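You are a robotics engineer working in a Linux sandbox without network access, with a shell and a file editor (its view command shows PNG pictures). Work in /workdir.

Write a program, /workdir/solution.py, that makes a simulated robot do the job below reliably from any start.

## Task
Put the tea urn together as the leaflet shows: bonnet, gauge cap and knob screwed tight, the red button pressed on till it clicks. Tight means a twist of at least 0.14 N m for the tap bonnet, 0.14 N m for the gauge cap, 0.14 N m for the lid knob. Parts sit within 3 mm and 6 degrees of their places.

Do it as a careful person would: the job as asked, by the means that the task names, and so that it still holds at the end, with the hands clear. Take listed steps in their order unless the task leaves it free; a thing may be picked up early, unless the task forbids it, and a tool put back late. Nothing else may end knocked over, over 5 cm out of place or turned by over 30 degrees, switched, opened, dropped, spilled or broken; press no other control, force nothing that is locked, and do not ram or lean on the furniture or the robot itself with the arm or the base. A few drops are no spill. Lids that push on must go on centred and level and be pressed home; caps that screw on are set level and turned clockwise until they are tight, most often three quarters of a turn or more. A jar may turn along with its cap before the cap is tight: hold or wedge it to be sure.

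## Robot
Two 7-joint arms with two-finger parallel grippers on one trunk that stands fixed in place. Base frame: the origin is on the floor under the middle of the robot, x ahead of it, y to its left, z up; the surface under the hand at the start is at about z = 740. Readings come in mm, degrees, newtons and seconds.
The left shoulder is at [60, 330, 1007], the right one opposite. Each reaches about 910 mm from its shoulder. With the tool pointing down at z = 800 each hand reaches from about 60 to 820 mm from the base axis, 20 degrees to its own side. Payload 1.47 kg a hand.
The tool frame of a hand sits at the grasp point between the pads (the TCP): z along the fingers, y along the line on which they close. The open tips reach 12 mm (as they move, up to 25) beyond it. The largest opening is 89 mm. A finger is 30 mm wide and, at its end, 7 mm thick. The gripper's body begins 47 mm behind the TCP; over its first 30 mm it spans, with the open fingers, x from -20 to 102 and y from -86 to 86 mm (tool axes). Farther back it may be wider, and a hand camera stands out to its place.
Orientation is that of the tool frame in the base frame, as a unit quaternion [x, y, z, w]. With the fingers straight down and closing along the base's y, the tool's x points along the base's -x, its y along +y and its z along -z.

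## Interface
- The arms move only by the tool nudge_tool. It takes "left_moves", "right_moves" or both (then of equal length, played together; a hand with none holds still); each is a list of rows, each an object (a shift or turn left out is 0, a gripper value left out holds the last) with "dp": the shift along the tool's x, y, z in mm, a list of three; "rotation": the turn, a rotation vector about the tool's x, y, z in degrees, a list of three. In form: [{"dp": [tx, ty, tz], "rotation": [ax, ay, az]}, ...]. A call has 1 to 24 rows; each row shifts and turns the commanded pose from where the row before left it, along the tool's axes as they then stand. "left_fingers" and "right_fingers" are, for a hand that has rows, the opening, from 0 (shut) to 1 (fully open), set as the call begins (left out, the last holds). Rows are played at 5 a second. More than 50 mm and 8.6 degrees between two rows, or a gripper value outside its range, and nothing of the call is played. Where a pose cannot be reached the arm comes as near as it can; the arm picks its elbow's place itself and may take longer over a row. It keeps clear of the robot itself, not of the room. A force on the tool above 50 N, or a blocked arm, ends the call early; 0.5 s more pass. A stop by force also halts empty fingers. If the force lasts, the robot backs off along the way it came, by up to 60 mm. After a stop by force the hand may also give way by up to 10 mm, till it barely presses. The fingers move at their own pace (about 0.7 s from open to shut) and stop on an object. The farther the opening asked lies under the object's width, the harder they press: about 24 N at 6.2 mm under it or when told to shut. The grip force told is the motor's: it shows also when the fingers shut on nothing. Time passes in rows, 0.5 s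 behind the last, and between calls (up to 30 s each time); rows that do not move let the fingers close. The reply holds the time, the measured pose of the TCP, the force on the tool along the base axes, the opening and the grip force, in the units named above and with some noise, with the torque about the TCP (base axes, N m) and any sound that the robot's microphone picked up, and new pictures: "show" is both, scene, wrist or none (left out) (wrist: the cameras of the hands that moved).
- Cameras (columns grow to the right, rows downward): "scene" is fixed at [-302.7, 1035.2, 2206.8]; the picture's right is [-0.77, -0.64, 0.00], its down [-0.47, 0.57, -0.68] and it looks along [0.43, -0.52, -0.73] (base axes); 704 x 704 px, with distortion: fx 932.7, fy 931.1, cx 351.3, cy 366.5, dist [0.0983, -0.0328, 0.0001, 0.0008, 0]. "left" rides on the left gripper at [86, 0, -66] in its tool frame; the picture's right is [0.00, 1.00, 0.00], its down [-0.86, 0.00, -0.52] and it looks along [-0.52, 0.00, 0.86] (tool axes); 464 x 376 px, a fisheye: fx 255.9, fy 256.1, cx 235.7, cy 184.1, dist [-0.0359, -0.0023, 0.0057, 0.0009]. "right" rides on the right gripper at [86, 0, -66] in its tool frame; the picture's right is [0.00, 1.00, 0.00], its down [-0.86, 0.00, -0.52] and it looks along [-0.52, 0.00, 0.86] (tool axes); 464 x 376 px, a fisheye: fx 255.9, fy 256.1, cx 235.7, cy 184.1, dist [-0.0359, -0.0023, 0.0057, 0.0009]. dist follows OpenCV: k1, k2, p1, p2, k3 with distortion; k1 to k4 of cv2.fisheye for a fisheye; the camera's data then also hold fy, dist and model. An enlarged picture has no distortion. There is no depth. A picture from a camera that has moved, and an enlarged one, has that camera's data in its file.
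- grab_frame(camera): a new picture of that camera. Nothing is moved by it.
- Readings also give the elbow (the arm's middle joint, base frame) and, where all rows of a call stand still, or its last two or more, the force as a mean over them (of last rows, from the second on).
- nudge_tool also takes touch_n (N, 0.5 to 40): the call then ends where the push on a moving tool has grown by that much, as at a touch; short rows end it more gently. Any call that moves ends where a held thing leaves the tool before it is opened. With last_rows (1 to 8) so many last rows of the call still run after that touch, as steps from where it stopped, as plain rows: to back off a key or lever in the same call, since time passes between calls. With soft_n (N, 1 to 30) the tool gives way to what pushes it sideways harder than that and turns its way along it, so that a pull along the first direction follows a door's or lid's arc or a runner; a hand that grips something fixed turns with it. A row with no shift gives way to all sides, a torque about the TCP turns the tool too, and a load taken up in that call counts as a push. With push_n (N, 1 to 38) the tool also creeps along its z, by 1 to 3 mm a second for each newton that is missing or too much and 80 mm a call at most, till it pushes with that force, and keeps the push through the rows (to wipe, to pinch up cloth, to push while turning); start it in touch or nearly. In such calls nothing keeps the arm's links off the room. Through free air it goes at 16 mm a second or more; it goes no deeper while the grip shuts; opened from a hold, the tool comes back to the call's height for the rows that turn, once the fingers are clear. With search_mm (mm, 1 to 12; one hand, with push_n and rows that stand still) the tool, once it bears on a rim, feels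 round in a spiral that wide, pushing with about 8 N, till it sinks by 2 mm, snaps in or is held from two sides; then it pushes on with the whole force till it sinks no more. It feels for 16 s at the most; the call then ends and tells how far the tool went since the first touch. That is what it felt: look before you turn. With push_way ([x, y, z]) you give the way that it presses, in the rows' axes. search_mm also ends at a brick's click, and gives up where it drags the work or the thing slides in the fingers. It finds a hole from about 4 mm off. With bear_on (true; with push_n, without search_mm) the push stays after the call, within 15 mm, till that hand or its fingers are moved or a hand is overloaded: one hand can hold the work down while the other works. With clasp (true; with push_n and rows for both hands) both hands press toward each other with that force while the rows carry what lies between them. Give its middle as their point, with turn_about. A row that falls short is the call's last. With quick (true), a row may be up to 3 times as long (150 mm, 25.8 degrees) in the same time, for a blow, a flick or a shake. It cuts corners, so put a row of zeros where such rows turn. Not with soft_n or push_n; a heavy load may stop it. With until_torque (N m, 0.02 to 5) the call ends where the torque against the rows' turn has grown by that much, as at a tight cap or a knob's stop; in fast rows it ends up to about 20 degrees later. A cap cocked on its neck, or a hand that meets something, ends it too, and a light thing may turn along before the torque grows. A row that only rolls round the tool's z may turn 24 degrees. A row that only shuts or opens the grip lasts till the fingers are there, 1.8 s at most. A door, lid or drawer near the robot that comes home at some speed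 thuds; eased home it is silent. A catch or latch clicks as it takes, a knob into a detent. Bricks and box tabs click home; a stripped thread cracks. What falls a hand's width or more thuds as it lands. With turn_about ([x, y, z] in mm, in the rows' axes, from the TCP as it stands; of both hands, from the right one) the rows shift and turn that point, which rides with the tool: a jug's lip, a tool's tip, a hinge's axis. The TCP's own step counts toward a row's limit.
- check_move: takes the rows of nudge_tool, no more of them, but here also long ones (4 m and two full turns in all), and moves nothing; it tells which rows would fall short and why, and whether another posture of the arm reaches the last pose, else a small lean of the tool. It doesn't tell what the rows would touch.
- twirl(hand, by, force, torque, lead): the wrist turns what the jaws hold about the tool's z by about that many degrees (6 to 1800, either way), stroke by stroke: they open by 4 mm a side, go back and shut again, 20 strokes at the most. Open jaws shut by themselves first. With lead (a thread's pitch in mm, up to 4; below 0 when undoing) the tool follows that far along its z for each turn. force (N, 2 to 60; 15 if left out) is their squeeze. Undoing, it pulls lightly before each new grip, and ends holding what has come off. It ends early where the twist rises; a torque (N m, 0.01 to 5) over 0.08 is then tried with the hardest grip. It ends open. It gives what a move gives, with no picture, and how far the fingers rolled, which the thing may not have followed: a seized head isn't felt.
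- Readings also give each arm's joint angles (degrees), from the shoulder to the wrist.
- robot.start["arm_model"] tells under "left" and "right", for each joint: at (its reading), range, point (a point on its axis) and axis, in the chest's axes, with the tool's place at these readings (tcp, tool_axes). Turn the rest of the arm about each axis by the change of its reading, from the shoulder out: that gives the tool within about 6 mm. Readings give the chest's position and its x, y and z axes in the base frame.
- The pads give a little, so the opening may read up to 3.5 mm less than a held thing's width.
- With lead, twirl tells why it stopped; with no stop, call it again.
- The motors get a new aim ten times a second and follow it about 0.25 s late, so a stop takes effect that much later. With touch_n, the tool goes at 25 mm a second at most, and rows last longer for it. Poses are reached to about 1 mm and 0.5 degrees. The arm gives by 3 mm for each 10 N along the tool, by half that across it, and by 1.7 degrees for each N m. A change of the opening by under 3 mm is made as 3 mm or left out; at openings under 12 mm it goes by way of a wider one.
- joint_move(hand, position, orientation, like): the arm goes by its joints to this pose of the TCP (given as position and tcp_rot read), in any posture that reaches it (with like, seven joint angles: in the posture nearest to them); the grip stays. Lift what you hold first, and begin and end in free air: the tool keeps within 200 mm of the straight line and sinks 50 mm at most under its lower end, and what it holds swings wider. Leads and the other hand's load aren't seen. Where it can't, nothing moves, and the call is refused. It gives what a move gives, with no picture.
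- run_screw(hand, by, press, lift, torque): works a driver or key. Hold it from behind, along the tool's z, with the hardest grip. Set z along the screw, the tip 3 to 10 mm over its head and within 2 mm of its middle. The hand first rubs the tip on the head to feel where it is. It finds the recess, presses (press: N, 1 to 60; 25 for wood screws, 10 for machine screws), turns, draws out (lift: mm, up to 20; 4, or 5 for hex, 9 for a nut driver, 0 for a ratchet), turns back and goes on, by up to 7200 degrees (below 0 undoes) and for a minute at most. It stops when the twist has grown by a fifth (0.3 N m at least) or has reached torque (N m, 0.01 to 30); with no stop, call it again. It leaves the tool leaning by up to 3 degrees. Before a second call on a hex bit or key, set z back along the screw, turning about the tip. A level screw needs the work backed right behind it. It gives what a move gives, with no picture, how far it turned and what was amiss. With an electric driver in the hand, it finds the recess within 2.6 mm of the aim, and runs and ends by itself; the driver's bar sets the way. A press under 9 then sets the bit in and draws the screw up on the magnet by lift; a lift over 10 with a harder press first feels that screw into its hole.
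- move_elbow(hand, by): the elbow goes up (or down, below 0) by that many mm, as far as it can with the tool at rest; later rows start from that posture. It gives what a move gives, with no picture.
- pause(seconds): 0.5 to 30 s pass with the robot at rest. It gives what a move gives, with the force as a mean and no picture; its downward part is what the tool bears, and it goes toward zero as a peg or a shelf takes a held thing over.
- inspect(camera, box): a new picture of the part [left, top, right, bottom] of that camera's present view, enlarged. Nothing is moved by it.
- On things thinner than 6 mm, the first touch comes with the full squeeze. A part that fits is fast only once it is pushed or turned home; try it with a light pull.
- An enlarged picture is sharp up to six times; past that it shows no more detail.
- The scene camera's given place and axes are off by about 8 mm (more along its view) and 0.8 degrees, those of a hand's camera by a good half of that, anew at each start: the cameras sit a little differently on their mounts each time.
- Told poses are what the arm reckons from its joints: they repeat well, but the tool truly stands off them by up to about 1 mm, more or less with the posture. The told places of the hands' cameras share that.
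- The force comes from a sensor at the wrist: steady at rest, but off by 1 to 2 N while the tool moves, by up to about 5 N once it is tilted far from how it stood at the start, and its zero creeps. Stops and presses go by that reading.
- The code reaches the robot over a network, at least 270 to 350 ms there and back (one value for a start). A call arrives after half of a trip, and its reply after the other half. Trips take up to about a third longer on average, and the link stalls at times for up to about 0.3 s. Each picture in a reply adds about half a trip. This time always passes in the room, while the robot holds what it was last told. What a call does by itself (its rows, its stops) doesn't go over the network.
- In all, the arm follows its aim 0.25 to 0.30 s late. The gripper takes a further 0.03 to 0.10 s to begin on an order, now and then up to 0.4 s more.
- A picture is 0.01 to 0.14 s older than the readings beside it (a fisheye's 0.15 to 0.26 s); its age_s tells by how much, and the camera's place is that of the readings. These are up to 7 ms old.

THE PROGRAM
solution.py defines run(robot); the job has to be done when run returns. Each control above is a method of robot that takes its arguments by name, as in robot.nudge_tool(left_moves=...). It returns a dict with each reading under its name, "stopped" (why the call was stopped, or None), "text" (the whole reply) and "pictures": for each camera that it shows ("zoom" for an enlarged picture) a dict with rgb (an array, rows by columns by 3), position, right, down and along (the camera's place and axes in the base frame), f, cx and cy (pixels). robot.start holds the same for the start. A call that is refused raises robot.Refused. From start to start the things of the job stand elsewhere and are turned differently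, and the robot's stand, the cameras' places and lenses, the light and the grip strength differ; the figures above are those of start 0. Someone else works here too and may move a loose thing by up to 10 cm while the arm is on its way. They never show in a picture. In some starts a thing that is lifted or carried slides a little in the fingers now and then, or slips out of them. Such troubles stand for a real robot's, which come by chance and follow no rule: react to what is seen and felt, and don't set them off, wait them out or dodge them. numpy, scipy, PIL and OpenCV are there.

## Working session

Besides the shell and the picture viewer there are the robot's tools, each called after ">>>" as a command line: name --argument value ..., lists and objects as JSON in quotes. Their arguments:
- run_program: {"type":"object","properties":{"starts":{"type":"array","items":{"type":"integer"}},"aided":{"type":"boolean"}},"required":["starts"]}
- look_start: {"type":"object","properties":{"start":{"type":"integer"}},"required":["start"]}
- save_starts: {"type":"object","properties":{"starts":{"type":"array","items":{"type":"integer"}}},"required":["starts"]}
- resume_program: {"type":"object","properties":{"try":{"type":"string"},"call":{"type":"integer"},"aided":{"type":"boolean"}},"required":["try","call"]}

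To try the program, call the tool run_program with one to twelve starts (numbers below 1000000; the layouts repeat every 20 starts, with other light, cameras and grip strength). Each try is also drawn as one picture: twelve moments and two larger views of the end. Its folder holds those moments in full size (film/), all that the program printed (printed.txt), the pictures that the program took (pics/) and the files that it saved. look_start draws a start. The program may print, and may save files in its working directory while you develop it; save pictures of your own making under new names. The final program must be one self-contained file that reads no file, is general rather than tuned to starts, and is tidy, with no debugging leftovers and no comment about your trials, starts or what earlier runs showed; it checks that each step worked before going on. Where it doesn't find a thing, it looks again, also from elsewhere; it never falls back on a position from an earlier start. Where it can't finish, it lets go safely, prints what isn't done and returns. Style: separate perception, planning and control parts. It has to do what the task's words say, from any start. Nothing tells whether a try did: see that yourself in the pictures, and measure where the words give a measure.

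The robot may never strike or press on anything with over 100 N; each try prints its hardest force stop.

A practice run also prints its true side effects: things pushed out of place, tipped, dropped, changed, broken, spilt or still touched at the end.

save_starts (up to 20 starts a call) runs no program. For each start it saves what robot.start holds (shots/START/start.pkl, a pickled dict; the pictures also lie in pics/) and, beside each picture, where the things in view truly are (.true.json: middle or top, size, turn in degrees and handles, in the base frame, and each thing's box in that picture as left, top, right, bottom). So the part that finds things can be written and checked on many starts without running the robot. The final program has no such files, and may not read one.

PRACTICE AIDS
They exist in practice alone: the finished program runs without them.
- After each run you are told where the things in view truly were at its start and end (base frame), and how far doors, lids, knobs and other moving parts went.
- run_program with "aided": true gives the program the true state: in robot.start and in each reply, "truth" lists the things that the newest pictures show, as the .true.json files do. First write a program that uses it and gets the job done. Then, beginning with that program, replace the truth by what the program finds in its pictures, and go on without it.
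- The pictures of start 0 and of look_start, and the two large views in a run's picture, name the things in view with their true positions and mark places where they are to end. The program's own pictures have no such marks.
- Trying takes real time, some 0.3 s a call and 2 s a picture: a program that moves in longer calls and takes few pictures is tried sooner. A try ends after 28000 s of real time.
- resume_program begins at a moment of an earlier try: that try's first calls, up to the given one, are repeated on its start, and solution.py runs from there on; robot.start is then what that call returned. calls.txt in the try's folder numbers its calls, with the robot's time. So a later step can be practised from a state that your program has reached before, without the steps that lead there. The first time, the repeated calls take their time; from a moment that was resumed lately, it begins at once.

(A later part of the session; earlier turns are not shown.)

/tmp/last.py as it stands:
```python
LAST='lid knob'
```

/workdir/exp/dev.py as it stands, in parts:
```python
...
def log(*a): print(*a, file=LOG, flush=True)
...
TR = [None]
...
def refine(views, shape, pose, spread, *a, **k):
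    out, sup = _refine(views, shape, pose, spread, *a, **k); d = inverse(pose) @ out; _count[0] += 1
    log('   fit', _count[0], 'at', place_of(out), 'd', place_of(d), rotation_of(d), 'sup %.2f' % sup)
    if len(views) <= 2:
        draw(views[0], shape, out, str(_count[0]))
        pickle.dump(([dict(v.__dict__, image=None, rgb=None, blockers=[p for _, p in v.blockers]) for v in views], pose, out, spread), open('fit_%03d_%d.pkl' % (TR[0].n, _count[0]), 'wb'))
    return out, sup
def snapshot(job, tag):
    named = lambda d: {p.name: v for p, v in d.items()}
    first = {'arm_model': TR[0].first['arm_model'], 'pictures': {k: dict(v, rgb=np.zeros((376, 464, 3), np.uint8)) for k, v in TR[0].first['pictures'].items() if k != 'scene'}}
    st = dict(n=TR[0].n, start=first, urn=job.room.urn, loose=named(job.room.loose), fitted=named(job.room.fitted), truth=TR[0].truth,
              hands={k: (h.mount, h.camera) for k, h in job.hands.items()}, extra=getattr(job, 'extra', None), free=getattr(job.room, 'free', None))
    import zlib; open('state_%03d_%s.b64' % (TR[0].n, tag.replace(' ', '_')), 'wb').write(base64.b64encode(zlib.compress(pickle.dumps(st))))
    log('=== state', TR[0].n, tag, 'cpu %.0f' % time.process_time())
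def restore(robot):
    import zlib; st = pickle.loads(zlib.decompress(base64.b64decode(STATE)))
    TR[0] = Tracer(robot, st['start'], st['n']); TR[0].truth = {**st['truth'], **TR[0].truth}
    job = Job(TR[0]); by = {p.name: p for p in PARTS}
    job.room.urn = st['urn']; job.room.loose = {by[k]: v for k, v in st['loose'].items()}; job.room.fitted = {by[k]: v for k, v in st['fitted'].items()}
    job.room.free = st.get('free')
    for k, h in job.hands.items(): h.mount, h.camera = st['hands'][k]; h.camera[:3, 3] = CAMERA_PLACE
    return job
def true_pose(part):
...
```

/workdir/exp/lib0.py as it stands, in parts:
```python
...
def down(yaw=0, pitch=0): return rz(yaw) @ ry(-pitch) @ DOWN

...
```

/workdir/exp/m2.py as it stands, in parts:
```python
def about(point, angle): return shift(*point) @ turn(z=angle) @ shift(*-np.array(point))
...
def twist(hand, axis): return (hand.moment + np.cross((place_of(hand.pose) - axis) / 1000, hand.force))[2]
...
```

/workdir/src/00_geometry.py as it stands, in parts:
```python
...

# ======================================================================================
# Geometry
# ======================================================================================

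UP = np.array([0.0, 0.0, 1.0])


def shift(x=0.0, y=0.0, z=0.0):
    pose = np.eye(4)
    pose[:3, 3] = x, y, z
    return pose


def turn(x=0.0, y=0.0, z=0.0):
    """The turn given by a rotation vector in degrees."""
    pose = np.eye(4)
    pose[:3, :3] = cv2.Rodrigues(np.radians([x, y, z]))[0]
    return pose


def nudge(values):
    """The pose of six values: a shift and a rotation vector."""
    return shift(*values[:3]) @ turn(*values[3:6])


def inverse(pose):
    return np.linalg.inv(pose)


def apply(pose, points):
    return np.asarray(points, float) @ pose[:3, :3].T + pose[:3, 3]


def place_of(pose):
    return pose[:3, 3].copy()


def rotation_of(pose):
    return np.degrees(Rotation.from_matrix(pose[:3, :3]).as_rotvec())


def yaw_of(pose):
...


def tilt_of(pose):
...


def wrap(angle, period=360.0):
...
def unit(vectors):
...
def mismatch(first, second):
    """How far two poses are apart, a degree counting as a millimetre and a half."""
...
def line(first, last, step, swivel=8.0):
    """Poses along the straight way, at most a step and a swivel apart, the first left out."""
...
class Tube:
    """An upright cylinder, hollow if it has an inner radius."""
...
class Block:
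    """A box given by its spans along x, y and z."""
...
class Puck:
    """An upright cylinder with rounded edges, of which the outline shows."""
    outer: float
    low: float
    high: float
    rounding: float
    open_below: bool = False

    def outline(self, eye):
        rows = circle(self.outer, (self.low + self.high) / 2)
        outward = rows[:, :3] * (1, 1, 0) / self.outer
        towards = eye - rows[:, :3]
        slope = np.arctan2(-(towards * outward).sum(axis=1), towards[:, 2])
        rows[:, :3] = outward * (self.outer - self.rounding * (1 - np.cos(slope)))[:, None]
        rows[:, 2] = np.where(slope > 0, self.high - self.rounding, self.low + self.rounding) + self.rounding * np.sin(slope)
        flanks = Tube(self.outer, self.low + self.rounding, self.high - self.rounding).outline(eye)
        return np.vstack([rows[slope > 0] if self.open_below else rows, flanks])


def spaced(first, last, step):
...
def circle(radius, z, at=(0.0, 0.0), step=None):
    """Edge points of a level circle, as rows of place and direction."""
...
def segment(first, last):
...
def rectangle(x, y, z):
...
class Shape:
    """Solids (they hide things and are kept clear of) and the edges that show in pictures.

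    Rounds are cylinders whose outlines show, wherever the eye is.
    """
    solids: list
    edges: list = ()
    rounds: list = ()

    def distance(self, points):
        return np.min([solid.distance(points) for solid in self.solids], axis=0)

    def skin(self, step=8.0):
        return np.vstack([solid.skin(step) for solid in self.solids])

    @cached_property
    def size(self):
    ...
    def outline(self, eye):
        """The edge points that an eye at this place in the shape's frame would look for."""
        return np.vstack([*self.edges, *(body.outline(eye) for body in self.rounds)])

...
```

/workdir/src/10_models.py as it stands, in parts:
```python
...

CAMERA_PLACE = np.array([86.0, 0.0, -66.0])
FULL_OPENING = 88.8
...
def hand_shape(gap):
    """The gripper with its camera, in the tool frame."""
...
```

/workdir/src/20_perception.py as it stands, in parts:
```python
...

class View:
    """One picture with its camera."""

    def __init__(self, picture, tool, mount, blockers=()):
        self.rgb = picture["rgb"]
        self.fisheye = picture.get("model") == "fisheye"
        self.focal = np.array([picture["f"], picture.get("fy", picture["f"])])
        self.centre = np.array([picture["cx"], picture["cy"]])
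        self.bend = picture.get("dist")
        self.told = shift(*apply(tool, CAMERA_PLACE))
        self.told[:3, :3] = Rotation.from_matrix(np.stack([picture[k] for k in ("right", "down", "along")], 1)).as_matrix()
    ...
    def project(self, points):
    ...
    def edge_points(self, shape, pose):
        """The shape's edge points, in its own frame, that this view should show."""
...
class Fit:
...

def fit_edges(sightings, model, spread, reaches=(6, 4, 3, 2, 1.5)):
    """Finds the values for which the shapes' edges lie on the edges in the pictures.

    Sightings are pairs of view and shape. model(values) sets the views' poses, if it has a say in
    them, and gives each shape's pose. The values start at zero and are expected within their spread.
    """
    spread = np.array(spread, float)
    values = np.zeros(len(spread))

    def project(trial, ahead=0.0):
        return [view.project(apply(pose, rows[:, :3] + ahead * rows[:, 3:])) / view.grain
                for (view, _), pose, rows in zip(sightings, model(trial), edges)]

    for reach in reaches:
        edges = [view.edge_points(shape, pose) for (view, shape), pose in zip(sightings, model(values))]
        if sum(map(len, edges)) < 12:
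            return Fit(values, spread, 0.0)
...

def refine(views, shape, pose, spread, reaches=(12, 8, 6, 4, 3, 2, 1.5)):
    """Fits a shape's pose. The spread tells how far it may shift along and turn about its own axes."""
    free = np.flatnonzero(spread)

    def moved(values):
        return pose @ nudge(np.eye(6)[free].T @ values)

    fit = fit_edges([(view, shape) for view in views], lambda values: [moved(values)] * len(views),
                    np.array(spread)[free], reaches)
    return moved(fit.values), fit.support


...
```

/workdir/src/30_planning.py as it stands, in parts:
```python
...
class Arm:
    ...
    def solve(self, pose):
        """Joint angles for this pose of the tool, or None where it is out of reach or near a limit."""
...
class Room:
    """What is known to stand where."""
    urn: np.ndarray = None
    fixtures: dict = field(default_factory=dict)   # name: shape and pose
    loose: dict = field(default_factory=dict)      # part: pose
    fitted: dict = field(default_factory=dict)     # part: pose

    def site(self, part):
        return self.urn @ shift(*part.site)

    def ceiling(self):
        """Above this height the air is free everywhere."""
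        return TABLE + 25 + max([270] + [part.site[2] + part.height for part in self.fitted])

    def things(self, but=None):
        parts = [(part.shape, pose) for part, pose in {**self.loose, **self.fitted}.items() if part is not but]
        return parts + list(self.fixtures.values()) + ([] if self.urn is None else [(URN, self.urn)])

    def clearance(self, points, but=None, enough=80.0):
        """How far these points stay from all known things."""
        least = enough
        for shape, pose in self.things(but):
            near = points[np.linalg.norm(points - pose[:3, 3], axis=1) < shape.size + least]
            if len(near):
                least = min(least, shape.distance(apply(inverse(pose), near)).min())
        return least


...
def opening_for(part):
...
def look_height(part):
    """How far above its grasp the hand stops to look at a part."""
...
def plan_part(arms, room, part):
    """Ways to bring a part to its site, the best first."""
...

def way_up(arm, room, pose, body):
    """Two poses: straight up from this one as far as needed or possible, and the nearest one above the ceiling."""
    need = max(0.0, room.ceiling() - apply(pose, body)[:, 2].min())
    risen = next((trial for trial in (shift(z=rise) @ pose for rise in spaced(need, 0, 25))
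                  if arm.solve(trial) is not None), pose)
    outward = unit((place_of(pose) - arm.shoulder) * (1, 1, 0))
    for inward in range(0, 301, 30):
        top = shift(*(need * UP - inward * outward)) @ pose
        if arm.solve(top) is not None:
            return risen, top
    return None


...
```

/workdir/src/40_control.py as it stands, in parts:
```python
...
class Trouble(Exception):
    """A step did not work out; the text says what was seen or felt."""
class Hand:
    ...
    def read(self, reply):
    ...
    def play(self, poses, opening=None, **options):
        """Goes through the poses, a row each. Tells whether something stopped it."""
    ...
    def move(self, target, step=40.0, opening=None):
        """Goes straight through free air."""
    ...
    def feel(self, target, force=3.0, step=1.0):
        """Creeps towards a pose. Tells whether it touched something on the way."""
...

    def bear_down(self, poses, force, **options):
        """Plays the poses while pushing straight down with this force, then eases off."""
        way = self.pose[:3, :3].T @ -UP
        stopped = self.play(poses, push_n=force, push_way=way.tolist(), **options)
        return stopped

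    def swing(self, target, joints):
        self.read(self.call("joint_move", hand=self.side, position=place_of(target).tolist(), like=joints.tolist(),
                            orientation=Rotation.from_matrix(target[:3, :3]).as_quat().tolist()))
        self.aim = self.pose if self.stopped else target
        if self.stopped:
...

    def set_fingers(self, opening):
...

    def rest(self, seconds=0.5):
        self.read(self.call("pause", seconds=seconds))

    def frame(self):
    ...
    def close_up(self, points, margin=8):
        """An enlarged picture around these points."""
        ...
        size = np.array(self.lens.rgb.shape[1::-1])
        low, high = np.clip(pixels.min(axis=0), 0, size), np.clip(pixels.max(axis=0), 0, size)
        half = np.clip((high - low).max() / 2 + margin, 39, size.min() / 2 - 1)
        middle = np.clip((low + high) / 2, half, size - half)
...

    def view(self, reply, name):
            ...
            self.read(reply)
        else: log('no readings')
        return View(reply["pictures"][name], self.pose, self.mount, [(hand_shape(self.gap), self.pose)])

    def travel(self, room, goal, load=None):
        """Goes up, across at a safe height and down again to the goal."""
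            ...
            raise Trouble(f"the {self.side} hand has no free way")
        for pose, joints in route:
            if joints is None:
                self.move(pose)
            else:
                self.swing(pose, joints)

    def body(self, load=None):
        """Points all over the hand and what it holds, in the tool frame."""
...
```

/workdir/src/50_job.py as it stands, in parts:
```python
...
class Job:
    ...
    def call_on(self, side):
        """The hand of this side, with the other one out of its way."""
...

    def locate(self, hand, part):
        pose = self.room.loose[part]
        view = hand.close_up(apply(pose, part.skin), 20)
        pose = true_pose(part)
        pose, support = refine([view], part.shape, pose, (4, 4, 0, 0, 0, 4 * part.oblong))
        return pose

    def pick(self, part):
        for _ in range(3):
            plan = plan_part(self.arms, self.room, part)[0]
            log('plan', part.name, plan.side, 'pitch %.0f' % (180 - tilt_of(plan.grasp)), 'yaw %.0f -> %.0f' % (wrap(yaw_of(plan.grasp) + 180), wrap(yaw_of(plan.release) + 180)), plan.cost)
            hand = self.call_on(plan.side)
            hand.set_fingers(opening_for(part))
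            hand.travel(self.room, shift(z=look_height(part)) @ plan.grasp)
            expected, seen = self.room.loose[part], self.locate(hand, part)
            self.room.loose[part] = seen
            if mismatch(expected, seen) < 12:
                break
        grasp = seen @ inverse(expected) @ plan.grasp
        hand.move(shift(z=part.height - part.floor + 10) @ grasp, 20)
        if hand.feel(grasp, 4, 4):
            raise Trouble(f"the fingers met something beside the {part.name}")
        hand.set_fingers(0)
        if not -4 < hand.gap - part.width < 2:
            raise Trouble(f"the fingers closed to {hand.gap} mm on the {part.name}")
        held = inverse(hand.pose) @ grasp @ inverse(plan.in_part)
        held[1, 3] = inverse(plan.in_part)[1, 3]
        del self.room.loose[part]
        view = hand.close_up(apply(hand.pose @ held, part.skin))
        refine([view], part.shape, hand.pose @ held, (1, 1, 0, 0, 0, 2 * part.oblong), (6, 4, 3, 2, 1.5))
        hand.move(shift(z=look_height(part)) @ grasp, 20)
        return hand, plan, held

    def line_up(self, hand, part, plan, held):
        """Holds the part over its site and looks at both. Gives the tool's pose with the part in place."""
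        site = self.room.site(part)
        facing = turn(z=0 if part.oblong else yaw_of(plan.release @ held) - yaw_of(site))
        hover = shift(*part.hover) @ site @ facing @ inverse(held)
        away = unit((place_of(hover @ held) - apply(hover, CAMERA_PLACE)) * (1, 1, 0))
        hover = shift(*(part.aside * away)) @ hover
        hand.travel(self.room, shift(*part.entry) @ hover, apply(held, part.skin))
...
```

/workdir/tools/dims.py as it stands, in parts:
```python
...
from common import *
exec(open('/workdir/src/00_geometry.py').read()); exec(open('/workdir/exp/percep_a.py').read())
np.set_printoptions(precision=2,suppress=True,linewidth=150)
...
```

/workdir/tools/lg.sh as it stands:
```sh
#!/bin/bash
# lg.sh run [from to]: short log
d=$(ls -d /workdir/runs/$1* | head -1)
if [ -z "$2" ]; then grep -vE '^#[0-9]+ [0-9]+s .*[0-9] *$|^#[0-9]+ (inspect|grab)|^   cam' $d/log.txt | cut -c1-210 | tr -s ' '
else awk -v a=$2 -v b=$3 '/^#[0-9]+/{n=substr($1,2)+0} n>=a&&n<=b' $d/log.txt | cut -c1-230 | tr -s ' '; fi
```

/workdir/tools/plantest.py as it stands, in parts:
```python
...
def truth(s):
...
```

View /workdir/view/a.png

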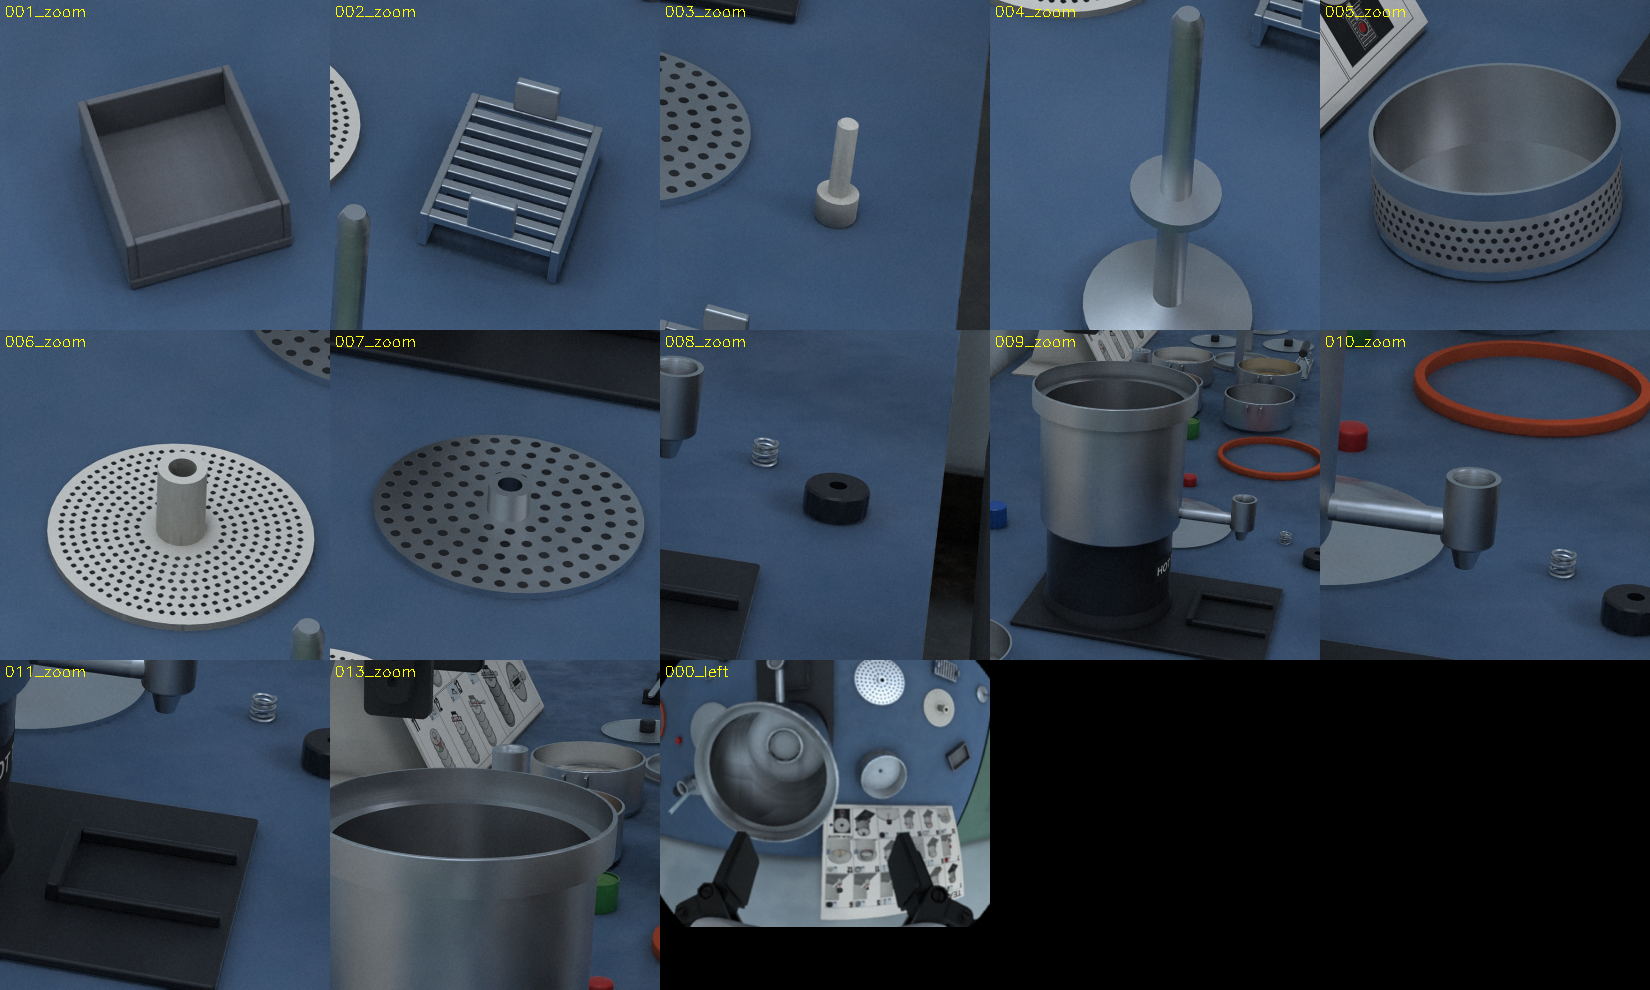

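```bash
cd /workdir; cp -r src src_old1; python3 - <<'E'
import re
g=open('src/00_geometry.py').read()
g=g.replace('''def inverse(pose):''','''def about(point, pose):
    """The same motion with this point for its origin."""
    return shift(*point) @ pose @ shift(*np.negative(point))


def inverse(pose):''')
g=g.replace('''    open_below: bool = False

    def outline(self, eye):''','''    open_below: bool = False

    def distance(self, points):
        core = Tube(self.outer - self.rounding, self.low + self.rounding, self.high - self.rounding)
        return core.distance(points) - self.rounding

    def skin(self, step):
        return Tube(self.outer, self.low, self.high).skin(step)

    def outline(self, eye):''')
g=g.replace('''    """An upright cylinder with rounded edges, of which the outline shows."""''','''    """An upright cylinder with rounded edges. One that is open below stands on something else."""''')
g=g.replace('''    Rounds are cylinders whose outlines show, wherever the eye is.
    """
    solids: list
    edges: list = ()
    rounds: list = ()
''','''    Pucks show their outlines, and the tubes listed as rounds their flanks, wherever the eye is.
    """
    solids: list
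    edges: list = ()
    rounds: list = ()
''')
g=g.replace('''        return np.vstack([*self.edges, *(body.outline(eye) for body in self.rounds)])''','''        pucks = [solid for solid in self.solids if isinstance(solid, Puck)]
        return np.vstack([*self.edges, *(body.outline(eye) for body in (*pucks, *self.rounds))])''')
open('src/00_geometry.py','w').write(g)

m=open('src/10_models.py').read()
tail=m[m.index('CAMERA_PLACE = '):]
head='''

# ======================================================================================
# Models: the urn, its parts and the hand
# ======================================================================================

TABLE = 740.0

# The urn's frame lies on the table under the middle of its body; the tap points along -x.
TAP, GAUGE, MIDDLE = (-140.0, 0.0), (0.0, -110.0), (0.0, 0.0)
TAP_TOP, GAUGE_TOP, SOCKET_TOP, RIM_TOP, LEDGE = 145.0, 256.0, 125.0, 251.0, 232.0


def both(span):
    return span, (-span[1], -span[0])


def mouth(outer, inner, top, depth, at=MIDDLE):
    wall = Tube(outer, top - depth, top, inner, at)
    return Shape([wall], [circle(outer, top, at), circle(inner, top, at)], [wall])


def hub_disc(radius, height):
    hub = Tube(9, 3, height, 5)
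    return Shape([Tube(radius, 0, 3, 5), hub], [circle(radius, 3), circle(9, height), circle(5, height)], [hub])


PLATE = Shape([Block((-185, 85), (-80, 80), (0, 6))],
              [segment((-185, -80, z), (-185, 80, z)) for z in (0, 6)]
              + [segment((-185, y, 6), (-60, y, 6)) for y in (-80, 80)])
TAP_MOUTH = mouth(12.6, 9.9, TAP_TOP, 17, TAP)
GAUGE_MOUTH = mouth(11, 7.2, GAUGE_TOP, 16, GAUGE)
GAUGE_SOCKET = mouth(11, 7.2, SOCKET_TOP, 16, GAUGE)
RIM = Shape([Tube(83.5, 228, RIM_TOP, 81), Tube(83.5, 228, LEDGE, 72)], [circle(83.5, RIM_TOP), circle(72, LEDGE)])
URN = Shape(
    [*PLATE.solids, *RIM.solids, Tube(75, 0, 110), Tube(75, 110, LEDGE, 72),
     Tube(12.6, 112, TAP_TOP, 9.9, TAP), Tube(6, 98, 112, 0, TAP), Block((-130, -70), (-7, 7), (116, 130)),
     Tube(11, 236, GAUGE_TOP, 7.2, GAUGE), Block((-5, 5), (-100, -82), (238, 247)),
     Tube(11, 103, SOCKET_TOP, 7.2, GAUGE), Block((-4, 4), (-100, -72), (110, 120))],
    [*PLATE.edges, *RIM.edges, *TAP_MOUTH.edges, *GAUGE_MOUTH.edges])

PAN = Shape(
    [Block((-37.4, 37.4), (-27.9, 27.9), (0, 3))]
    + [Block(x, (-27.9, 27.9), (0, 20)) for x in both((34.5, 37.4))]
    + [Block((-37.4, 37.4), y, (0, 20)) for y in both((25, 27.9))],
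    [rectangle((-37.4, 37.4), (-27.9, 27.9), z) for z in (0, 20)] + [rectangle((-34.5, 34.5), (-25, 25), 20)])
GRID = Shape(
    [Block((-33.5, 33.5), (-24, 24), (11, 14))]
    + [Block((-33.5, 33.5), y, (0, 14)) for y in both((21, 24))]
    + [Block(x, (-8, 8), (14, 27)) for x in both((29.5, 33.5))],
    [rectangle((-33.5, 33.5), (-24, 24), 14)] + [rectangle(x, (-8, 8), 27) for x in both((29.5, 33.5))])
PLUNGER = Shape([Puck(8.2, 0, 12, 0.1), Puck(4.05, 11, 46, 1.4, open_below=True)])
SPRING = Shape([Puck(7.05, 0.3, 12.5, 0.1)])
BONNET = Shape([Puck(16.9, 0, 16.3, 2)], [circle(4.7, 16.3)])
BUTTON = Shape([Puck(10.9, 0, 14, 1.6)])
GLASS = Shape([Tube(6, 0, 155, 3)], [circle(6, 155), circle(2.8, 155), circle(6, 0)], [Tube(6, 0, 155)])
HOLDER = Shape([Block((-25, 25), (-25, 25), (0, 35))], [rectangle((-25, 25), (-25, 25), 35)])
CAP = Shape([Puck(15, 0, 27.8, 1.3)])
STEM = Shape([Tube(25, 0, 5), Tube(13, 52, 55), Tube(4.4, 0, 118), Tube(3, 0, 122)],
             [circle(25, 5), circle(13, 55), circle(3, 122)], [Tube(4.4, 12, 52), Tube(4.4, 55, 118)])
BASKET = Shape([Tube(55, 0, 45, 53), Tube(55, 0, 3.5, 5)], [circle(55, 45), circle(4.9, 3.5), circle(55, 0)])
RING = Shape([Tube(79.5, 0, 10, 72)], [circle(radius, z) for radius in (72, 79.5) for z in (0, 10)])
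LID = Shape([Tube(79.7, 0, 3), Tube(40, 0, 14), Tube(10, 0, 29), Tube(2.5, 0, 39)],
            [circle(79.7, 3), circle(10, 29), circle(2.5, 39)], [Tube(10, 19, 29), Tube(2.5, 29, 39)])
KNOB = Shape([Puck(18, 0, 22, 2)])

# The upper ends of fitted parts that others go over, in the parts' own frames.
PLUNGER_TIP = Shape([Puck(4.05, 28, 46, 1.4, open_below=True)])
STEM_TIP = Shape([Tube(4.4, 100, 118), Tube(3, 100, 122)], [circle(3, 122)], [Tube(4.4, 104, 118)])
STUD = Shape(LID.solids[2:], LID.edges[1:], LID.rounds)


@dataclass(frozen=True)
class Gate:
    """Something that a part has to pass on its way down."""
    shape: Shape
    level: float                    # how high the part's foot is when the two meet
    place: tuple = (0.0, 0.0, 0.0)  # of the shape, in the urn's frame


@dataclass(frozen=True, eq=False)
class Part:
    """A part of the urn. Its frame lies in the middle of its foot."""
    name: str
    shape: Shape
    site: tuple            # where its foot belongs, in the urn's frame
    gates: tuple
    width: float           # what the pads take between them
    floor: float           # how far down on it the finger tips may reach
    pitches: tuple         # how far the hand may lean while it holds it
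    grips: tuple = ((0.0, 0.0),)
    oblong: bool = False
    stands: float = 0.0    # height of its foot above the table while it waits
    drop: float = 0.0      # how far above its site the fingers have to let it go
    thread: float = 0.0    # how far it sinks as it is screwed on
    aside: float = 0.0     # how far it is held aside so that it doesn't hide its gates

    @cached_property
    def skin(self):
        return self.shape.skin()

    @property
    def radius(self):
        return float(np.hypot(*self.skin[:, :2].T).max())

    @property
    def height(self):
        return float(self.skin[:, 2].max())

    @property
    def rest(self):
        """How high its foot is at the end of the way down."""
        return self.site[2] + self.drop + self.thread

    @property
    def hover(self):
        """Where it is held, from its site, while the hand looks at both."""
        foot = 290 if self.aside else self.gates[0].level + 12 + 0.4 * self.radius
        return np.array([-30.0 * self.oblong, 0, foot - self.site[2]])

    @property
    def entry(self):
        """From where the hand comes to that place: the pan and its grid go in under the tap."""
        return np.array([-32.0 * self.oblong, 0, 0])


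PAN_SITE, PLUNGER_SITE, STEM_SITE, LID_SITE = (*TAP, 6), (*TAP, 122), (*MIDDLE, 110), (*MIDDLE, 242)
OVER_STEM, INTO_RIM = (Gate(STEM_TIP, 232, STEM_SITE),), (Gate(RIM, RIM_TOP),)
LEANING, ANY_LEAN = (10, 18), (0, 12, 24)
PARTS = [
    Part("drip pan", PAN, PAN_SITE, (Gate(PLATE, 12),),
         width=56, floor=9, pitches=(32,), grips=((-29, 0),), oblong=True),
    Part("drip grid", GRID, (*TAP, 10), (Gate(PAN, 26, PAN_SITE),),
         width=16, floor=18.3, pitches=(28,), grips=((-31.5, 0),), oblong=True),
    Part("tap plunger", PLUNGER, PLUNGER_SITE, (Gate(TAP_MOUTH, TAP_TOP),),
         width=8, floor=30, pitches=LEANING),
    Part("tap spring", SPRING, (*TAP, 134), (Gate(PLUNGER_TIP, 168, PLUNGER_SITE),),
         width=14, floor=5, pitches=LEANING, drop=8),
    Part("tap bonnet", BONNET, (*TAP, 136), (Gate(PLUNGER_TIP, 156, PLUNGER_SITE), Gate(TAP_MOUTH, TAP_TOP)),
         width=34, floor=2.5, pitches=LEANING, thread=6),
    Part("red tap button", BUTTON, (*TAP, 159), (Gate(PLUNGER_TIP, 168, PLUNGER_SITE),),
         width=22, floor=3, pitches=LEANING),
    Part("gauge tube", GLASS, (*GAUGE, 116), (Gate(GAUGE_MOUTH, GAUGE_TOP), Gate(GAUGE_SOCKET, SOCKET_TOP)),
         width=12, floor=141, pitches=ANY_LEAN, stands=5, drop=3),
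    Part("gauge cap", CAP, (*GAUGE, 247), (Gate(GAUGE_MOUTH, GAUGE_TOP),),
         width=30, floor=12, pitches=ANY_LEAN, thread=6),
    Part("pump stem", STEM, STEM_SITE, INTO_RIM,
         width=9, floor=100, pitches=ANY_LEAN),
    Part("leaf basket", BASKET, (*MIDDLE, 165), OVER_STEM,
         width=5, floor=34, pitches=(0,), grips=((0, 53), (0, -53)), drop=15, aside=60),
    Part("white filter disc", hub_disc(49, 32), (*MIDDLE, 168), OVER_STEM,
         width=18, floor=17, pitches=(0,), aside=55),
    Part("water spreader", hub_disc(57, 16), (*MIDDLE, 210), OVER_STEM,
         width=18, floor=5, pitches=(0, 12), aside=60),
    Part("sealing ring", RING, (*MIDDLE, LEDGE), INTO_RIM,
         width=9, floor=5, pitches=(0,), grips=((0, 75), (0, -75)), drop=15),
    Part("urn lid", LID, LID_SITE, INTO_RIM,
         width=20, floor=19, pitches=(0, 12), aside=35),
    Part("lid knob", KNOB, (*MIDDLE, 271), (Gate(STUD, 281, LID_SITE),),
         width=36, floor=5, pitches=ANY_LEAN, thread=6),
]
(DRIP_PAN, DRIP_GRID, TAP_PLUNGER, TAP_SPRING, TAP_BONNET, TAP_BUTTON, GAUGE_TUBE, GAUGE_CAP, PUMP_STEM,
 LEAF_BASKET, FILTER_DISC, SPREADER, SEALING_RING, URN_LID, LID_KNOB) = PARTS

'''
open('src/10_models.py','w').write(head+tail)

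p=open('src/20_perception.py').read()
p=p.replace('''class View:
    """One picture with its camera."""
''','''def edge_field(image, floor):
    """The direction of the edge at each pixel, its angle doubled; about 1 long where the edge is clear."""
    dx, dy = (cv2.Sobel(image, cv2.CV_32F, *order, scale=1 / 8) for order in ((1, 0), (0, 1)))
    xx, yy, xy = ((a * b).sum(axis=2) for a, b in ((dx, dx), (dy, dy), (dx, dy)))
    return np.dstack([yy - xx, -2 * xy]) / (xx + yy + floor ** 2)[..., None]


def doubled(directions):
    """Directions in a plane, in the form in which an edge field holds them."""
    x, y = unit(directions).T
    return np.stack([x * x - y * y, 2 * x * y], axis=1)


class View:
    """One picture with its camera."""
''')
p=p.replace('''def fit_edges(sightings, model, spread, reaches=(6, 4, 3, 2, 1.5)):''','''def fit_edges(sightings, model, spread, values, reaches):''')
p=p.replace('''The values start at zero and are expected within their spread.
    """
    spread = np.array(spread, float)
    values = np.zeros(len(spread))
''','''The values are expected within their spread around zero.
    """''')
p=p[:p.index('def refine(')]+'''def scan(view, shape, model, spread):
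    """Of a grid of values, the ones at which most of the shape's edges run along edges in the picture."""
    pose = model(0 * spread)
    rows = view.edge_points(shape, pose)
    if len(rows) < 12:
        return 0 * spread
    pixels = view.project(apply(pose, rows[:, :3]))
    ways = doubled(view.project(apply(pose, rows[:, :3] + 0.1 * rows[:, 3:])) - pixels)
    slopes = np.stack([view.project(apply(model(values), rows[:, :3])) - pixels for values in np.diag(spread)])
    sweeps = np.sqrt((slopes ** 2).sum(axis=2).mean(axis=1))
    step = 1.5 * view.grain
    while np.prod(2 * (3 * sweeps // step) + 1) > 9000:
        step *= 1.1
    grid = np.array(list(itertools.product(*(np.arange(-(3 * sweep // step), 3 * sweep // step + 1) * step / sweep
                                             for sweep in sweeps))))
    spots = (pixels + np.tensordot(grid, slopes, 1)).astype(np.float32)
    edges = cv2.GaussianBlur(edge_field(view.image, 3 * view.noise), (0, 0), step / 2)
    scores = (cv2.remap(edges, spots, None, cv2.INTER_LINEAR) * ways).sum(axis=2).mean(axis=1)
    return grid[np.argmax(scores / max(scores.max(), 1e-3) - 0.02 * (grid ** 2).sum(axis=1))] * spread


def refine(views, shape, pose, spread, pivot=(0, 0, 0)):
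    """Fits a shape's pose and tells the share of its edges that show.

    The spread tells how far it may shift along its own axes and turn about them, at the pivot.
    """
    free = np.flatnonzero(spread)
    spread = np.array(spread, float)[free]

    def moved(values):
        return pose @ about(pivot, nudge(np.eye(6)[free].T @ values))

    fit = fit_edges([(view, shape) for view in views], lambda values: [moved(values)] * len(views), spread,
                    scan(views[0], shape, moved, spread), (6, 4, 3, 2, 1.5))
    return moved(fit.values), fit.support


def calibrate(views, urn):
    """How a camera sits on its mount, and where the urn stands, from views of the urn from all sides."""
    def model(values):
        for view in views:
            view.pose = view.told @ nudge(values[:6])
        return [urn @ nudge([*values[6:8], 0, 0, 0, values[8]])] * len(views)

    spread = np.array([6, 6, 6, 0.6, 0.6, 0.6, 5, 5, 2])
    fit = fit_edges([(view, URN) for view in views], model, spread, 0 * spread, (20, 16, 12, 8, 6, 4, 3, 2, 1.5, 1.5))
    return nudge(fit.values[:6]), model(fit.values)[0], fit.support
'''
open('src/20_perception.py','w').write(p)

q=open('src/30_planning.py').read()
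q=q.replace('''    fitted: dict = field(default_factory=dict)     # part: pose
''','''    fitted: list = field(default_factory=list)
''')
q=q.replace('''        parts = [(part.shape, pose) for part, pose in {**self.loose, **self.fitted}.items() if part is not but]
''','''        poses = {**self.loose, **{part: self.site(part) for part in self.fitted}}
        parts = [(part.shape, pose) for part, pose in poses.items() if part is not but]
''')
q=q.replace('''def way_up(arm''','''def plan_stroke(arm, room, part, tool, axis):
    """The angles, from this pose, between which the hand can turn about a part that it screws on."""
    skin = hand_shape(part.width + 10).skin(12)
    skin = skin[skin[:, 2] < -20]

    def limit(step):
        angle, joints = 0, arm.solve(tool)
        while joints is not None and abs(angle) < 330:
            pose = shift(z=-part.thread) @ about(axis, turn(z=angle + step)) @ tool
            ahead = arm.solve(pose)
            if ahead is None or abs(ahead - joints).max() > 20 or abs(ahead[6]) > max(165, abs(joints[6])):
                break
            if room.clearance(apply(pose, skin), part, 10.0) < 3:
                break
            angle, joints = angle + step, ahead
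        return angle

    return limit(5), limit(-5)


def foot_pose(facing, point, height, fulcrum=None):
    """A part's pose with its foot at this height over a point: upright, or on the line to a fulcrum."""
    pose = shift(*point[:2], TABLE + height) @ turn(z=facing)
    if fulcrum is None:
        return pose
    lean = turn(*np.degrees(np.cross(UP, unit(fulcrum - point))))
    return about(point, lean) @ pose


def descent(first, last, marks):
    """Heights on the way down: in short steps near the marks, where a touch is likely."""
    heights = [first]
    while heights[-1] > last:
        near = any(-3 < heights[-1] - mark < 8 for mark in marks)
        heights.append(max(last, heights[-1] - (1.0 if near else 4.0)))
    return heights


# Where to try next when a part comes down on an edge: away from the camera, and across that.
PECKS = [(0, 0), (1.1, 0), (-1.1, 0), (0, 1.1), (0, -1.1),
         *((2.1 * math.cos(angle), 2.1 * math.sin(angle)) for angle in np.radians([0, 180, 45, 225, 135, 315, 90, 270]))]


def way_up(arm''',1)
open('src/30_planning.py','w').write(q)

c=open('src/40_control.py').read()
c=c.replace("        else: log('no readings')\n","")
c=c.replace("margin, 39, size","margin, 58, size")
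a=c.index('    def bear_down'); b=c.index('    def swing')
c=c[:a]+c[b:]
c=c.replace('''    def rest(self''','''    def twist(self, axis):
        """The torque that works against a clockwise turn about the upright through this point."""
        return float((self.moment + np.cross((place_of(self.pose) - axis) / 1000, self.force))[2])

    def rest(self''')
open('src/40_control.py','w').write(c)
E
cat > src/45_grip.py <<'E'


class Grip:
    """A hand that holds a part, and what it can do with it."""

    LEAD = 2.0     # mm for each turn of a thread
    PRESS = 1.4    # mm by which the hand aims lower than it can go, to bear on the part
    TIGHT = 0.21   # N m, with a margin over what is asked

    def __init__(self, hand, room, part, held):
        self.hand, self.room, self.part, self.held = hand, room, part, held

    @property
    def pose(self):
        return self.hand.pose @ self.held

    @property
    def foot(self):
        return self.pose[2, 3] - TABLE

    def tool_for(self, pose):
        return pose @ inverse(self.held)

    def pass_gate(self, facing, point, fulcrum, end):
        """Lowers the part through a gate to this height. Where it meets an edge, it tries beside it."""
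        part, hand, level = self.part, self.hand, point[2] - TABLE
        for peck in PECKS:
            aim = point + apply(turn(z=facing), (*peck, 0))
            heights = descent(level + 3, end, (level, part.rest))
            path = [self.tool_for(foot_pose(facing, aim, height, fulcrum)) for height in heights]
            touched = hand.play(line(hand.aim, path[0], 4) + path[1:], touch_n=3.0)
            log('   gate', level, peck, touched, place_of(inverse(self.room.urn) @ self.pose), hand.force)
            if self.foot < level - min(4.0, (level - part.rest) / 2):
                return aim
            hand.move(shift(z=level + 3 - self.foot) @ hand.aim)
        raise Trouble(f"the {part.name} doesn't go down: it meets something {self.foot - 3:.0f} mm above the table")

    def lower(self, facing, points):
        """Lowers the part through all its gates, which lie at these points, until it rests."""
        part, last = self.part, None
        ends = [gate.level + 3 for gate in part.gates[1:]] + [part.rest - (0 if part.drop else 6)]
        for point, end in zip(points, ends):
            last = self.pass_gate(facing, point, last if last is not None and last[2] - point[2] > 60 else None, end)

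    def slide_home(self):
        """Slides the pan along its rails to their end."""
        hand, way = self.hand, self.room.urn[:3, 0]
        hand.feel(shift(*(14 * way + 0.5 * UP)) @ hand.aim, 3.0)
        log('   slid', place_of(inverse(self.room.urn) @ self.pose), hand.force)
        hand.move(shift(*(-1.0 * way)) @ hand.aim)

    def press(self, force):
        """Presses the part down. Tells whether that made it snap in."""
        hand, start = self.hand, self.hand.aim
        hand.feel(shift(z=-3 - force / 3) @ start, force, 0.5)
        log('   pressed', self.foot, hand.force, 'snap' in hand.text)
        heard = any(sound in hand.text for sound in ("snap", "click"))
        hand.play([hand.pose])
        return heard

    def screw(self):
        """Turns the part clockwise, stroke by stroke, until it is tight."""
        hand, part = self.hand, self.part
        axis, base = place_of(self.pose), hand.aim
        first, last = plan_stroke(hand.arm, self.room, part, base, axis)
        log('   window', first, last)
        angle, sunk, turned = 0.0, 0.0, 0.0

        def tool(angle, depth):
            return shift(z=-depth) @ about(axis, turn(z=angle)) @ base

        while turned < 2200:
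            start, height, idle = angle, hand.pose[2, 3], hand.twist(axis)

            def helix(angles):
                return [tool(at, sunk + self.PRESS + self.LEAD * (start - at) / 360) for at in angles]

            while angle > last + 1:
                angles = spaced(angle, last, 8)[:24]
                stopped = hand.play(helix(angles), until_torque=0.12)
                angle = min(np.linspace(angle, angles[-1], 100), key=lambda at: mismatch(tool(at, sunk), hand.pose))
                log('   stroke', stopped, angle, turned + start - angle, 'z', hand.pose[2, 3] - height, 'tw %.3f %.3f' % (idle, hand.twist(axis)), hand.force)
                for _ in range(8 if stopped or hand.twist(axis) - idle > 0.1 else 0):
                    if hand.twist(axis) - idle > self.TIGHT:
                        hand.play([hand.pose])
                        return
                    angle -= 3
                    hand.play(helix([angle + 1.5, angle, angle]))
                    log('   step', angle, 'tw %.3f' % (hand.twist(axis) - idle), hand.force)
            turned += start - angle
            sunk += height - hand.pose[2, 3]
            back = spaced(angle, first, 8)
            hand.play([tool(at, sunk) for at in (angle, *back)], part.width + 9)
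            angle = first
            hand.play([tool(angle, sunk)], 0)
            log('   regrip', hand.gap, 'sunk %.2f' % sunk, hand.force)
            if abs(hand.gap - part.width) > 3:
                raise Trouble(f"the fingers closed to {hand.gap} mm on the {part.name}")
        raise Trouble(f"the {part.name} doesn't get tight")
E
python3 - <<'E'
j=open('/workdir/src/50_job.py').read()
j=j[:j.index('    def locate')]+'''    def locate(self, hand, part):
        view = hand.frame()
        pose, support = refine([view], part.shape, true_pose(part), (2, 2, 0, 0, 0, 3 * part.oblong))
        return pose

    def pick(self, part):
        for _ in range(3):
            plan = plan_part(self.arms, self.room, part)[0]
            log('plan', part.name, plan.side, 'pitch %.0f' % (180 - tilt_of(plan.grasp)), 'yaw %.0f -> %.0f' % (wrap(yaw_of(plan.grasp) + 180), wrap(yaw_of(plan.release) + 180)), plan.cost)
            hand = self.call_on(plan.side)
            hand.travel(self.room, shift(z=look_height(part)) @ plan.grasp, opening=opening_for(part))
            expected, seen = self.room.loose[part], self.locate(hand, part)
            seen = seen @ turn(z=180 * round(wrap(yaw_of(expected) - yaw_of(seen)) / 180) if part.oblong else yaw_of(expected) - yaw_of(seen))
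            self.room.loose[part] = seen
            if mismatch(expected, seen) < 12:
                break
        grasp = seen @ inverse(expected) @ plan.grasp
        above = shift(z=part.height - part.floor + 10) @ grasp
        if hand.play(line(hand.aim, above, 5) + line(above, grasp, 4), touch_n=4.0):
            raise Trouble(f"the fingers met something beside the {part.name}")
        hand.set_fingers(0)
        log('   gap', hand.gap, hand.force)
        if not -4 < hand.gap - part.width < 2:
            raise Trouble(f"the fingers closed to {hand.gap} mm on the {part.name}")
        held = inverse(hand.pose) @ grasp @ inverse(plan.in_part)
        held[1, 3] = inverse(plan.in_part)[1, 3]
        del self.room.loose[part]
        return Grip(hand, self.room, part, held), plan

    def line_up(self, grip, facing):
        """Holds the part over its site and looks at both. Gives the points where it will meet its gates."""
        hand, part, urn = grip.hand, grip.part, self.room.urn
        hover = grip.tool_for(shift(*(place_of(self.room.site(part)) + part.hover)) @ turn(z=facing))
        away = unit((place_of(hover @ grip.held) - apply(hover, CAMERA_PLACE)) * (1, 1, 0))
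        hover = shift(*(part.aside * away)) @ hover
        hand.travel(self.room, shift(*part.entry) @ hover, apply(grip.held, part.skin))
        if part.oblong:
            hand.move(hover, 20)
        gates = [(gate, urn @ shift(*gate.place)) for gate in part.gates]
        edges = [apply(pose, gate.shape.outline(UP * 500)[:, :3]) for gate, pose in gates]
        view = hand.close_up(np.vstack([apply(grip.pose, part.skin), *edges]))
        pivot = apply(inverse(grip.held), (0, 0, 15))
        pose, support = refine([view], part.shape, grip.pose, (0.7, 0.3, 1.5, 0.7, 1, 1.0 * part.oblong + 1.0 * (pivot[1] ** 2 > 100)), pivot)
        grip.held = inverse(hand.pose) @ pose
        view.blockers += [(part.shape, pose), (URN, urn)] + [(other.shape, self.room.site(other)) for other in self.room.fitted if other.site != part.gates[0].place]
        points = []
        for gate, expected in gates:
            seen, support = refine([view], gate.shape, expected, (1.5, 1.5, 0, 0, 0, 0))
            points.append(apply(urn, (*part.site[:2], gate.level)) + place_of(seen) - place_of(expected))
        return points

    def fit(self, part):
        grip, plan = self.pick(part)
        hand, site = grip.hand, self.room.site(part)
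        facing = yaw_of(site if part.oblong else plan.release @ grip.held)
        points = self.line_up(grip, facing)
        if part is DRIP_PAN:
            points[0] -= 8 * site[:3, 0]
        over = grip.tool_for(foot_pose(facing, points[0], site[2, 3] - TABLE + part.hover[2]))
        hand.move(over, 20)
        hand.move(grip.tool_for(foot_pose(facing, points[0], min(grip.foot, part.gates[0].level + 8))), 15)
        grip.lower(facing, points)
        if part is DRIP_PAN:
            grip.slide_home()
        if part is TAP_BUTTON:
            grip.press(16)
        if part is URN_LID:
            grip.press(8)
        if part.thread:
            grip.screw()
        hand.set_fingers(part.width + 8)
        hand.move(shift(z=over[2, 3] - hand.aim[2, 3]) @ hand.aim, 15)
        view = hand.close_up(apply(site, part.skin))
        view.blockers += self.room.things()
        log('TRUTH', place_of(inverse(self.room.urn) @ true_pose(part)), TR[0].truth[part.name]['foot_top_z'], TR[0].truth[part.name]['tilt'])
        refine([view], part.shape, site, (1.5, 1.5, 3, 0, 0, 2 * part.oblong))
        self.room.fitted.append(part)
        if part.oblong:
            hand.move(shift(*(part.hover * (1, 1, 0) + part.entry)) @ hand.aim, 20)
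'''
open('/workdir/src/50_job.py','w').write(j)
c=open('/workdir/src/40_control.py').read()
c=c.replace('''    def travel(self, room, goal, load=None):''','''    def travel(self, room, goal, load=None, opening=None):''')
c=c.replace('''        for pose, joints in route:
            if joints is None:
                self.move(pose)
            else:
                self.swing(pose, joints)
''','''        for index, (pose, joints) in enumerate(route):
            if joints is None:
                self.move(pose, opening=opening if index == len(route) - 1 else None)
            else:
                self.swing(pose, joints)
        if opening is not None and abs(self.gap - opening) > 3:
            self.set_fingers(opening)
''')
open('/workdir/src/40_control.py','w').write(c)
d=open('/workdir/exp/dev.py').read()
d=d.replace("fitted=named(job.room.fitted)","fitted=[p.name for p in job.room.fitted]").replace("job.room.fitted = {by[k]: v for k, v in st['fitted'].items()}","job.room.fitted = [by[k] for k in st['fitted']]")
d=d.replace("dict(v.__dict__, image=None, rgb=None, blockers=[p for _, p in v.blockers])","dict(v.__dict__, image=None, rgb=None, blockers=[p for _, p in v.blockers])")
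open('/workdir/exp/dev.py','w').write(d)
E
cat > exp/m3.py <<'E'
def run(robot):
    job = restore(robot)
    for part in PARTS:
        if part in job.room.fitted: continue
        snapshot(job, part.name)
        try: job.fit(part)
        except Exception:
            log(traceback.format_exc()); break
        if part.name == LAST: break
    snapshot(job, 'end')
E
ls runs/012_start12/*.b64 runs/013_start12/*.b64; ls runs/013_start12/*.pkl | tr '\n' ' '; tools/lg.sh 013 | grep -E 'fit|plan'
```

```text
runs/012_start12/state_021_drip_pan.b64
runs/012_start12/state_046_drip_grid.b64
runs/012_start12/state_070_tap_plunger.b64
runs/012_start12/state_094_tap_spring.b64
runs/012_start12/state_119_end.b64
runs/013_start12/state_119_tap_bonnet.b64
runs/013_start12/state_181_red_tap_button.b64
runs/013_start12/state_209_gauge_tube.b64
runs/013_start12/state_232_gauge_cap.b64
runs/013_start12/state_289_pump_stem.b64
runs/013_start12/state_315_leaf_basket.b64
runs/013_start12/state_322_end.b64
runs/013_start12/fit_125_1.pkl runs/013_start12/fit_129_2.pkl runs/013_start12/fit_134_3.pkl runs/013_start12/fit_134_4.pkl runs/013_start12/fit_134_5.pkl runs/013_start12/fit_181_6.pkl runs/013_start12/fit_186_7.pkl runs/013_start12/fit_190_8.pkl runs/013_start12/fit_195_10.pkl runs/013_start12/fit_195_9.pkl runs/013_start12/fit_209_11.pkl runs/013_start12/fit_214_12.pkl runs/013_start12/fit_218_13.pkl runs/013_start12/fit_223_14.pkl runs/013_start12/fit_223_15.pkl runs/013_start12/fit_232_16.pkl runs/013_start12/fit_236_17.pkl runs/013_start12/fit_240_18.pkl runs/013_start12/fit_245_19.pkl runs/013_start12/fit_245_20.pkl runs/013_start12/fit_289_21.pkl runs/013_start12/fit_295_22.pkl runs/013_start12/fit_299_23.pkl runs/013_start12/fit_306_24.pkl runs/013_start12/fit_306_25.pkl runs/013_start12/fit_315_26.pkl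 runs/013_start12/fit_319_27.pkl plan tap bonnet right pitch 18 yaw -140 -> -25 15.862121250326638
 fit 1 at [ 244.57 -219.33 740. ] d [-0.86 -1.11 0. ] [0. 0. 0.] sup 0.41
 fit 2 at [ 245.48 -219.43 740. ] d [-0.63 0.33 0. ] [ 0. -0. 0.] sup 0.43
 fit 3 at [320.65 -50.67 928.46] d [1.02 0.16 0.76] [-0.41 0.8 -0. ] sup 0.64
 fit 4 at [462.62 -49.33 740. ] d [2.92 0.5 0. ] [0. 0. 0.] sup 0.54
 fit 5 at [459.6 -50.66 740. ] d [-0.11 -0.82 0. ] [0. 0. 0.] sup 0.32
 fit 6 at [319.58 -50.04 882. ] d [-0.11 0.48 0. ] [0. 0. 0.] sup 0.40
plan red tap button right pitch 10 yaw 163 -> -10 10.590306602749067
 fit 7 at [ 439.88 -416.37 740. ] d [-0.25 -0.29 0. ] [0. 0. 0.] sup 0.58
 fit 8 at [ 439.81 -416.16 740. ] d [0.13 0.08 0. ] [ 0. 0. -0.] sup 0.44
 fit 9 at [320.24 -50.72 924.88] d [ 0.57 -0.09 -0.12] [-0.15 1. 0. ] sup 0.55
 fit 10 at [460.71 -49.12 740. ] d [1.02 0.72 0. ] [0. 0. 0.] sup 0.44
 fit 11 at [319.53 -49.04 899. ] d [-0.16 1.48 0. ] [0. 0. 0.] sup 0.57
plan gauge tube right pitch 0 yaw -180 -> -160 4.125973056375607
 fit 12 at [ 584.76 -374.72 745. ] d [-0.24 -0.72 0. ] [0. 0. 0.] sup 0.52
 fit 13 at [ 584.93 -374.84 745. ] d [-0.17 0.77 0. ] [ 0. -0. -0.] sup 0.51
 fit 14 at [ 460.76 -161.44 1010.35] d [ 0.07 0.38 -0.25] [-0.14 0.09 -0. ] sup 0.74
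 fit 15 at [458.46 -50.36 740. ] d [-1.24 -0.51 0. ] [0. 0. 0.] sup 0.61
 fit 16 at [ 460.83 -160.6 856. ] d [ 0.6 -0.76 0. ] [0. 0. 0.] sup 0.57
plan gauge cap right pitch 0 yaw -166 -> -160 4.073166679799909
 fit 17 at [ 650.84 -201.06 740. ] d [0.04 1.57 0. ] [0. 0. 0.] sup 0.53
 fit 18 at [ 650.46 -200.73 740. ] d [ 0.29 -0.2 0. ] [-0. -0. 0.] sup 0.43
 fit 19 at [ 459.71 -160.04 1021.17] d [ 0.89 0.09 -1.13] [ 0.05 1.4 -0. ] sup 0.49
 fit 20 at [458.67 -49.98 740. ] d [-1.03 -0.14 0. ] [0. 0. 0.] sup 0.54
 fit 21 at [ 459.26 -159.91 989. ] d [-0.96 -0.07 0. ] [0. 0. 0.] sup 0.52
plan pump stem left pitch 0 yaw -160 -> 140 6.454490538577411
 fit 22 at [299.41 453.62 740. ] d [-0.09 -1.43 0. ] [0. 0. 0.] sup 0.94
 fit 23 at [298.78 453.17 740. ] d [0.75 0.2 0. ] [ 0. -0. 0.] sup 0.82
 fit 24 at [ 459.33 -49.04 1013.57] d [0.52 0.19 0.67] [-0.25 -0.39 -0. ] sup 0.93
 fit 25 at [458.18 -50.99 740. ] d [-1.53 -1.14 0. ] [0. 0. 0.] sup 0.97
 fit 26 at [457.8 -51.57 850. ] d [-1.91 -1.72 0. ] [0. 0. 0.] sup 0.90
plan leaf basket left pitch 0 yaw 161 -> 140 7.578932357243433
 fit 27 at [555.26 151.56 740. ] d [-1.17 -1.93 0. ] [0. 0. 0.] sup 0.68
 hand, plan, held = job.pick(part)
```

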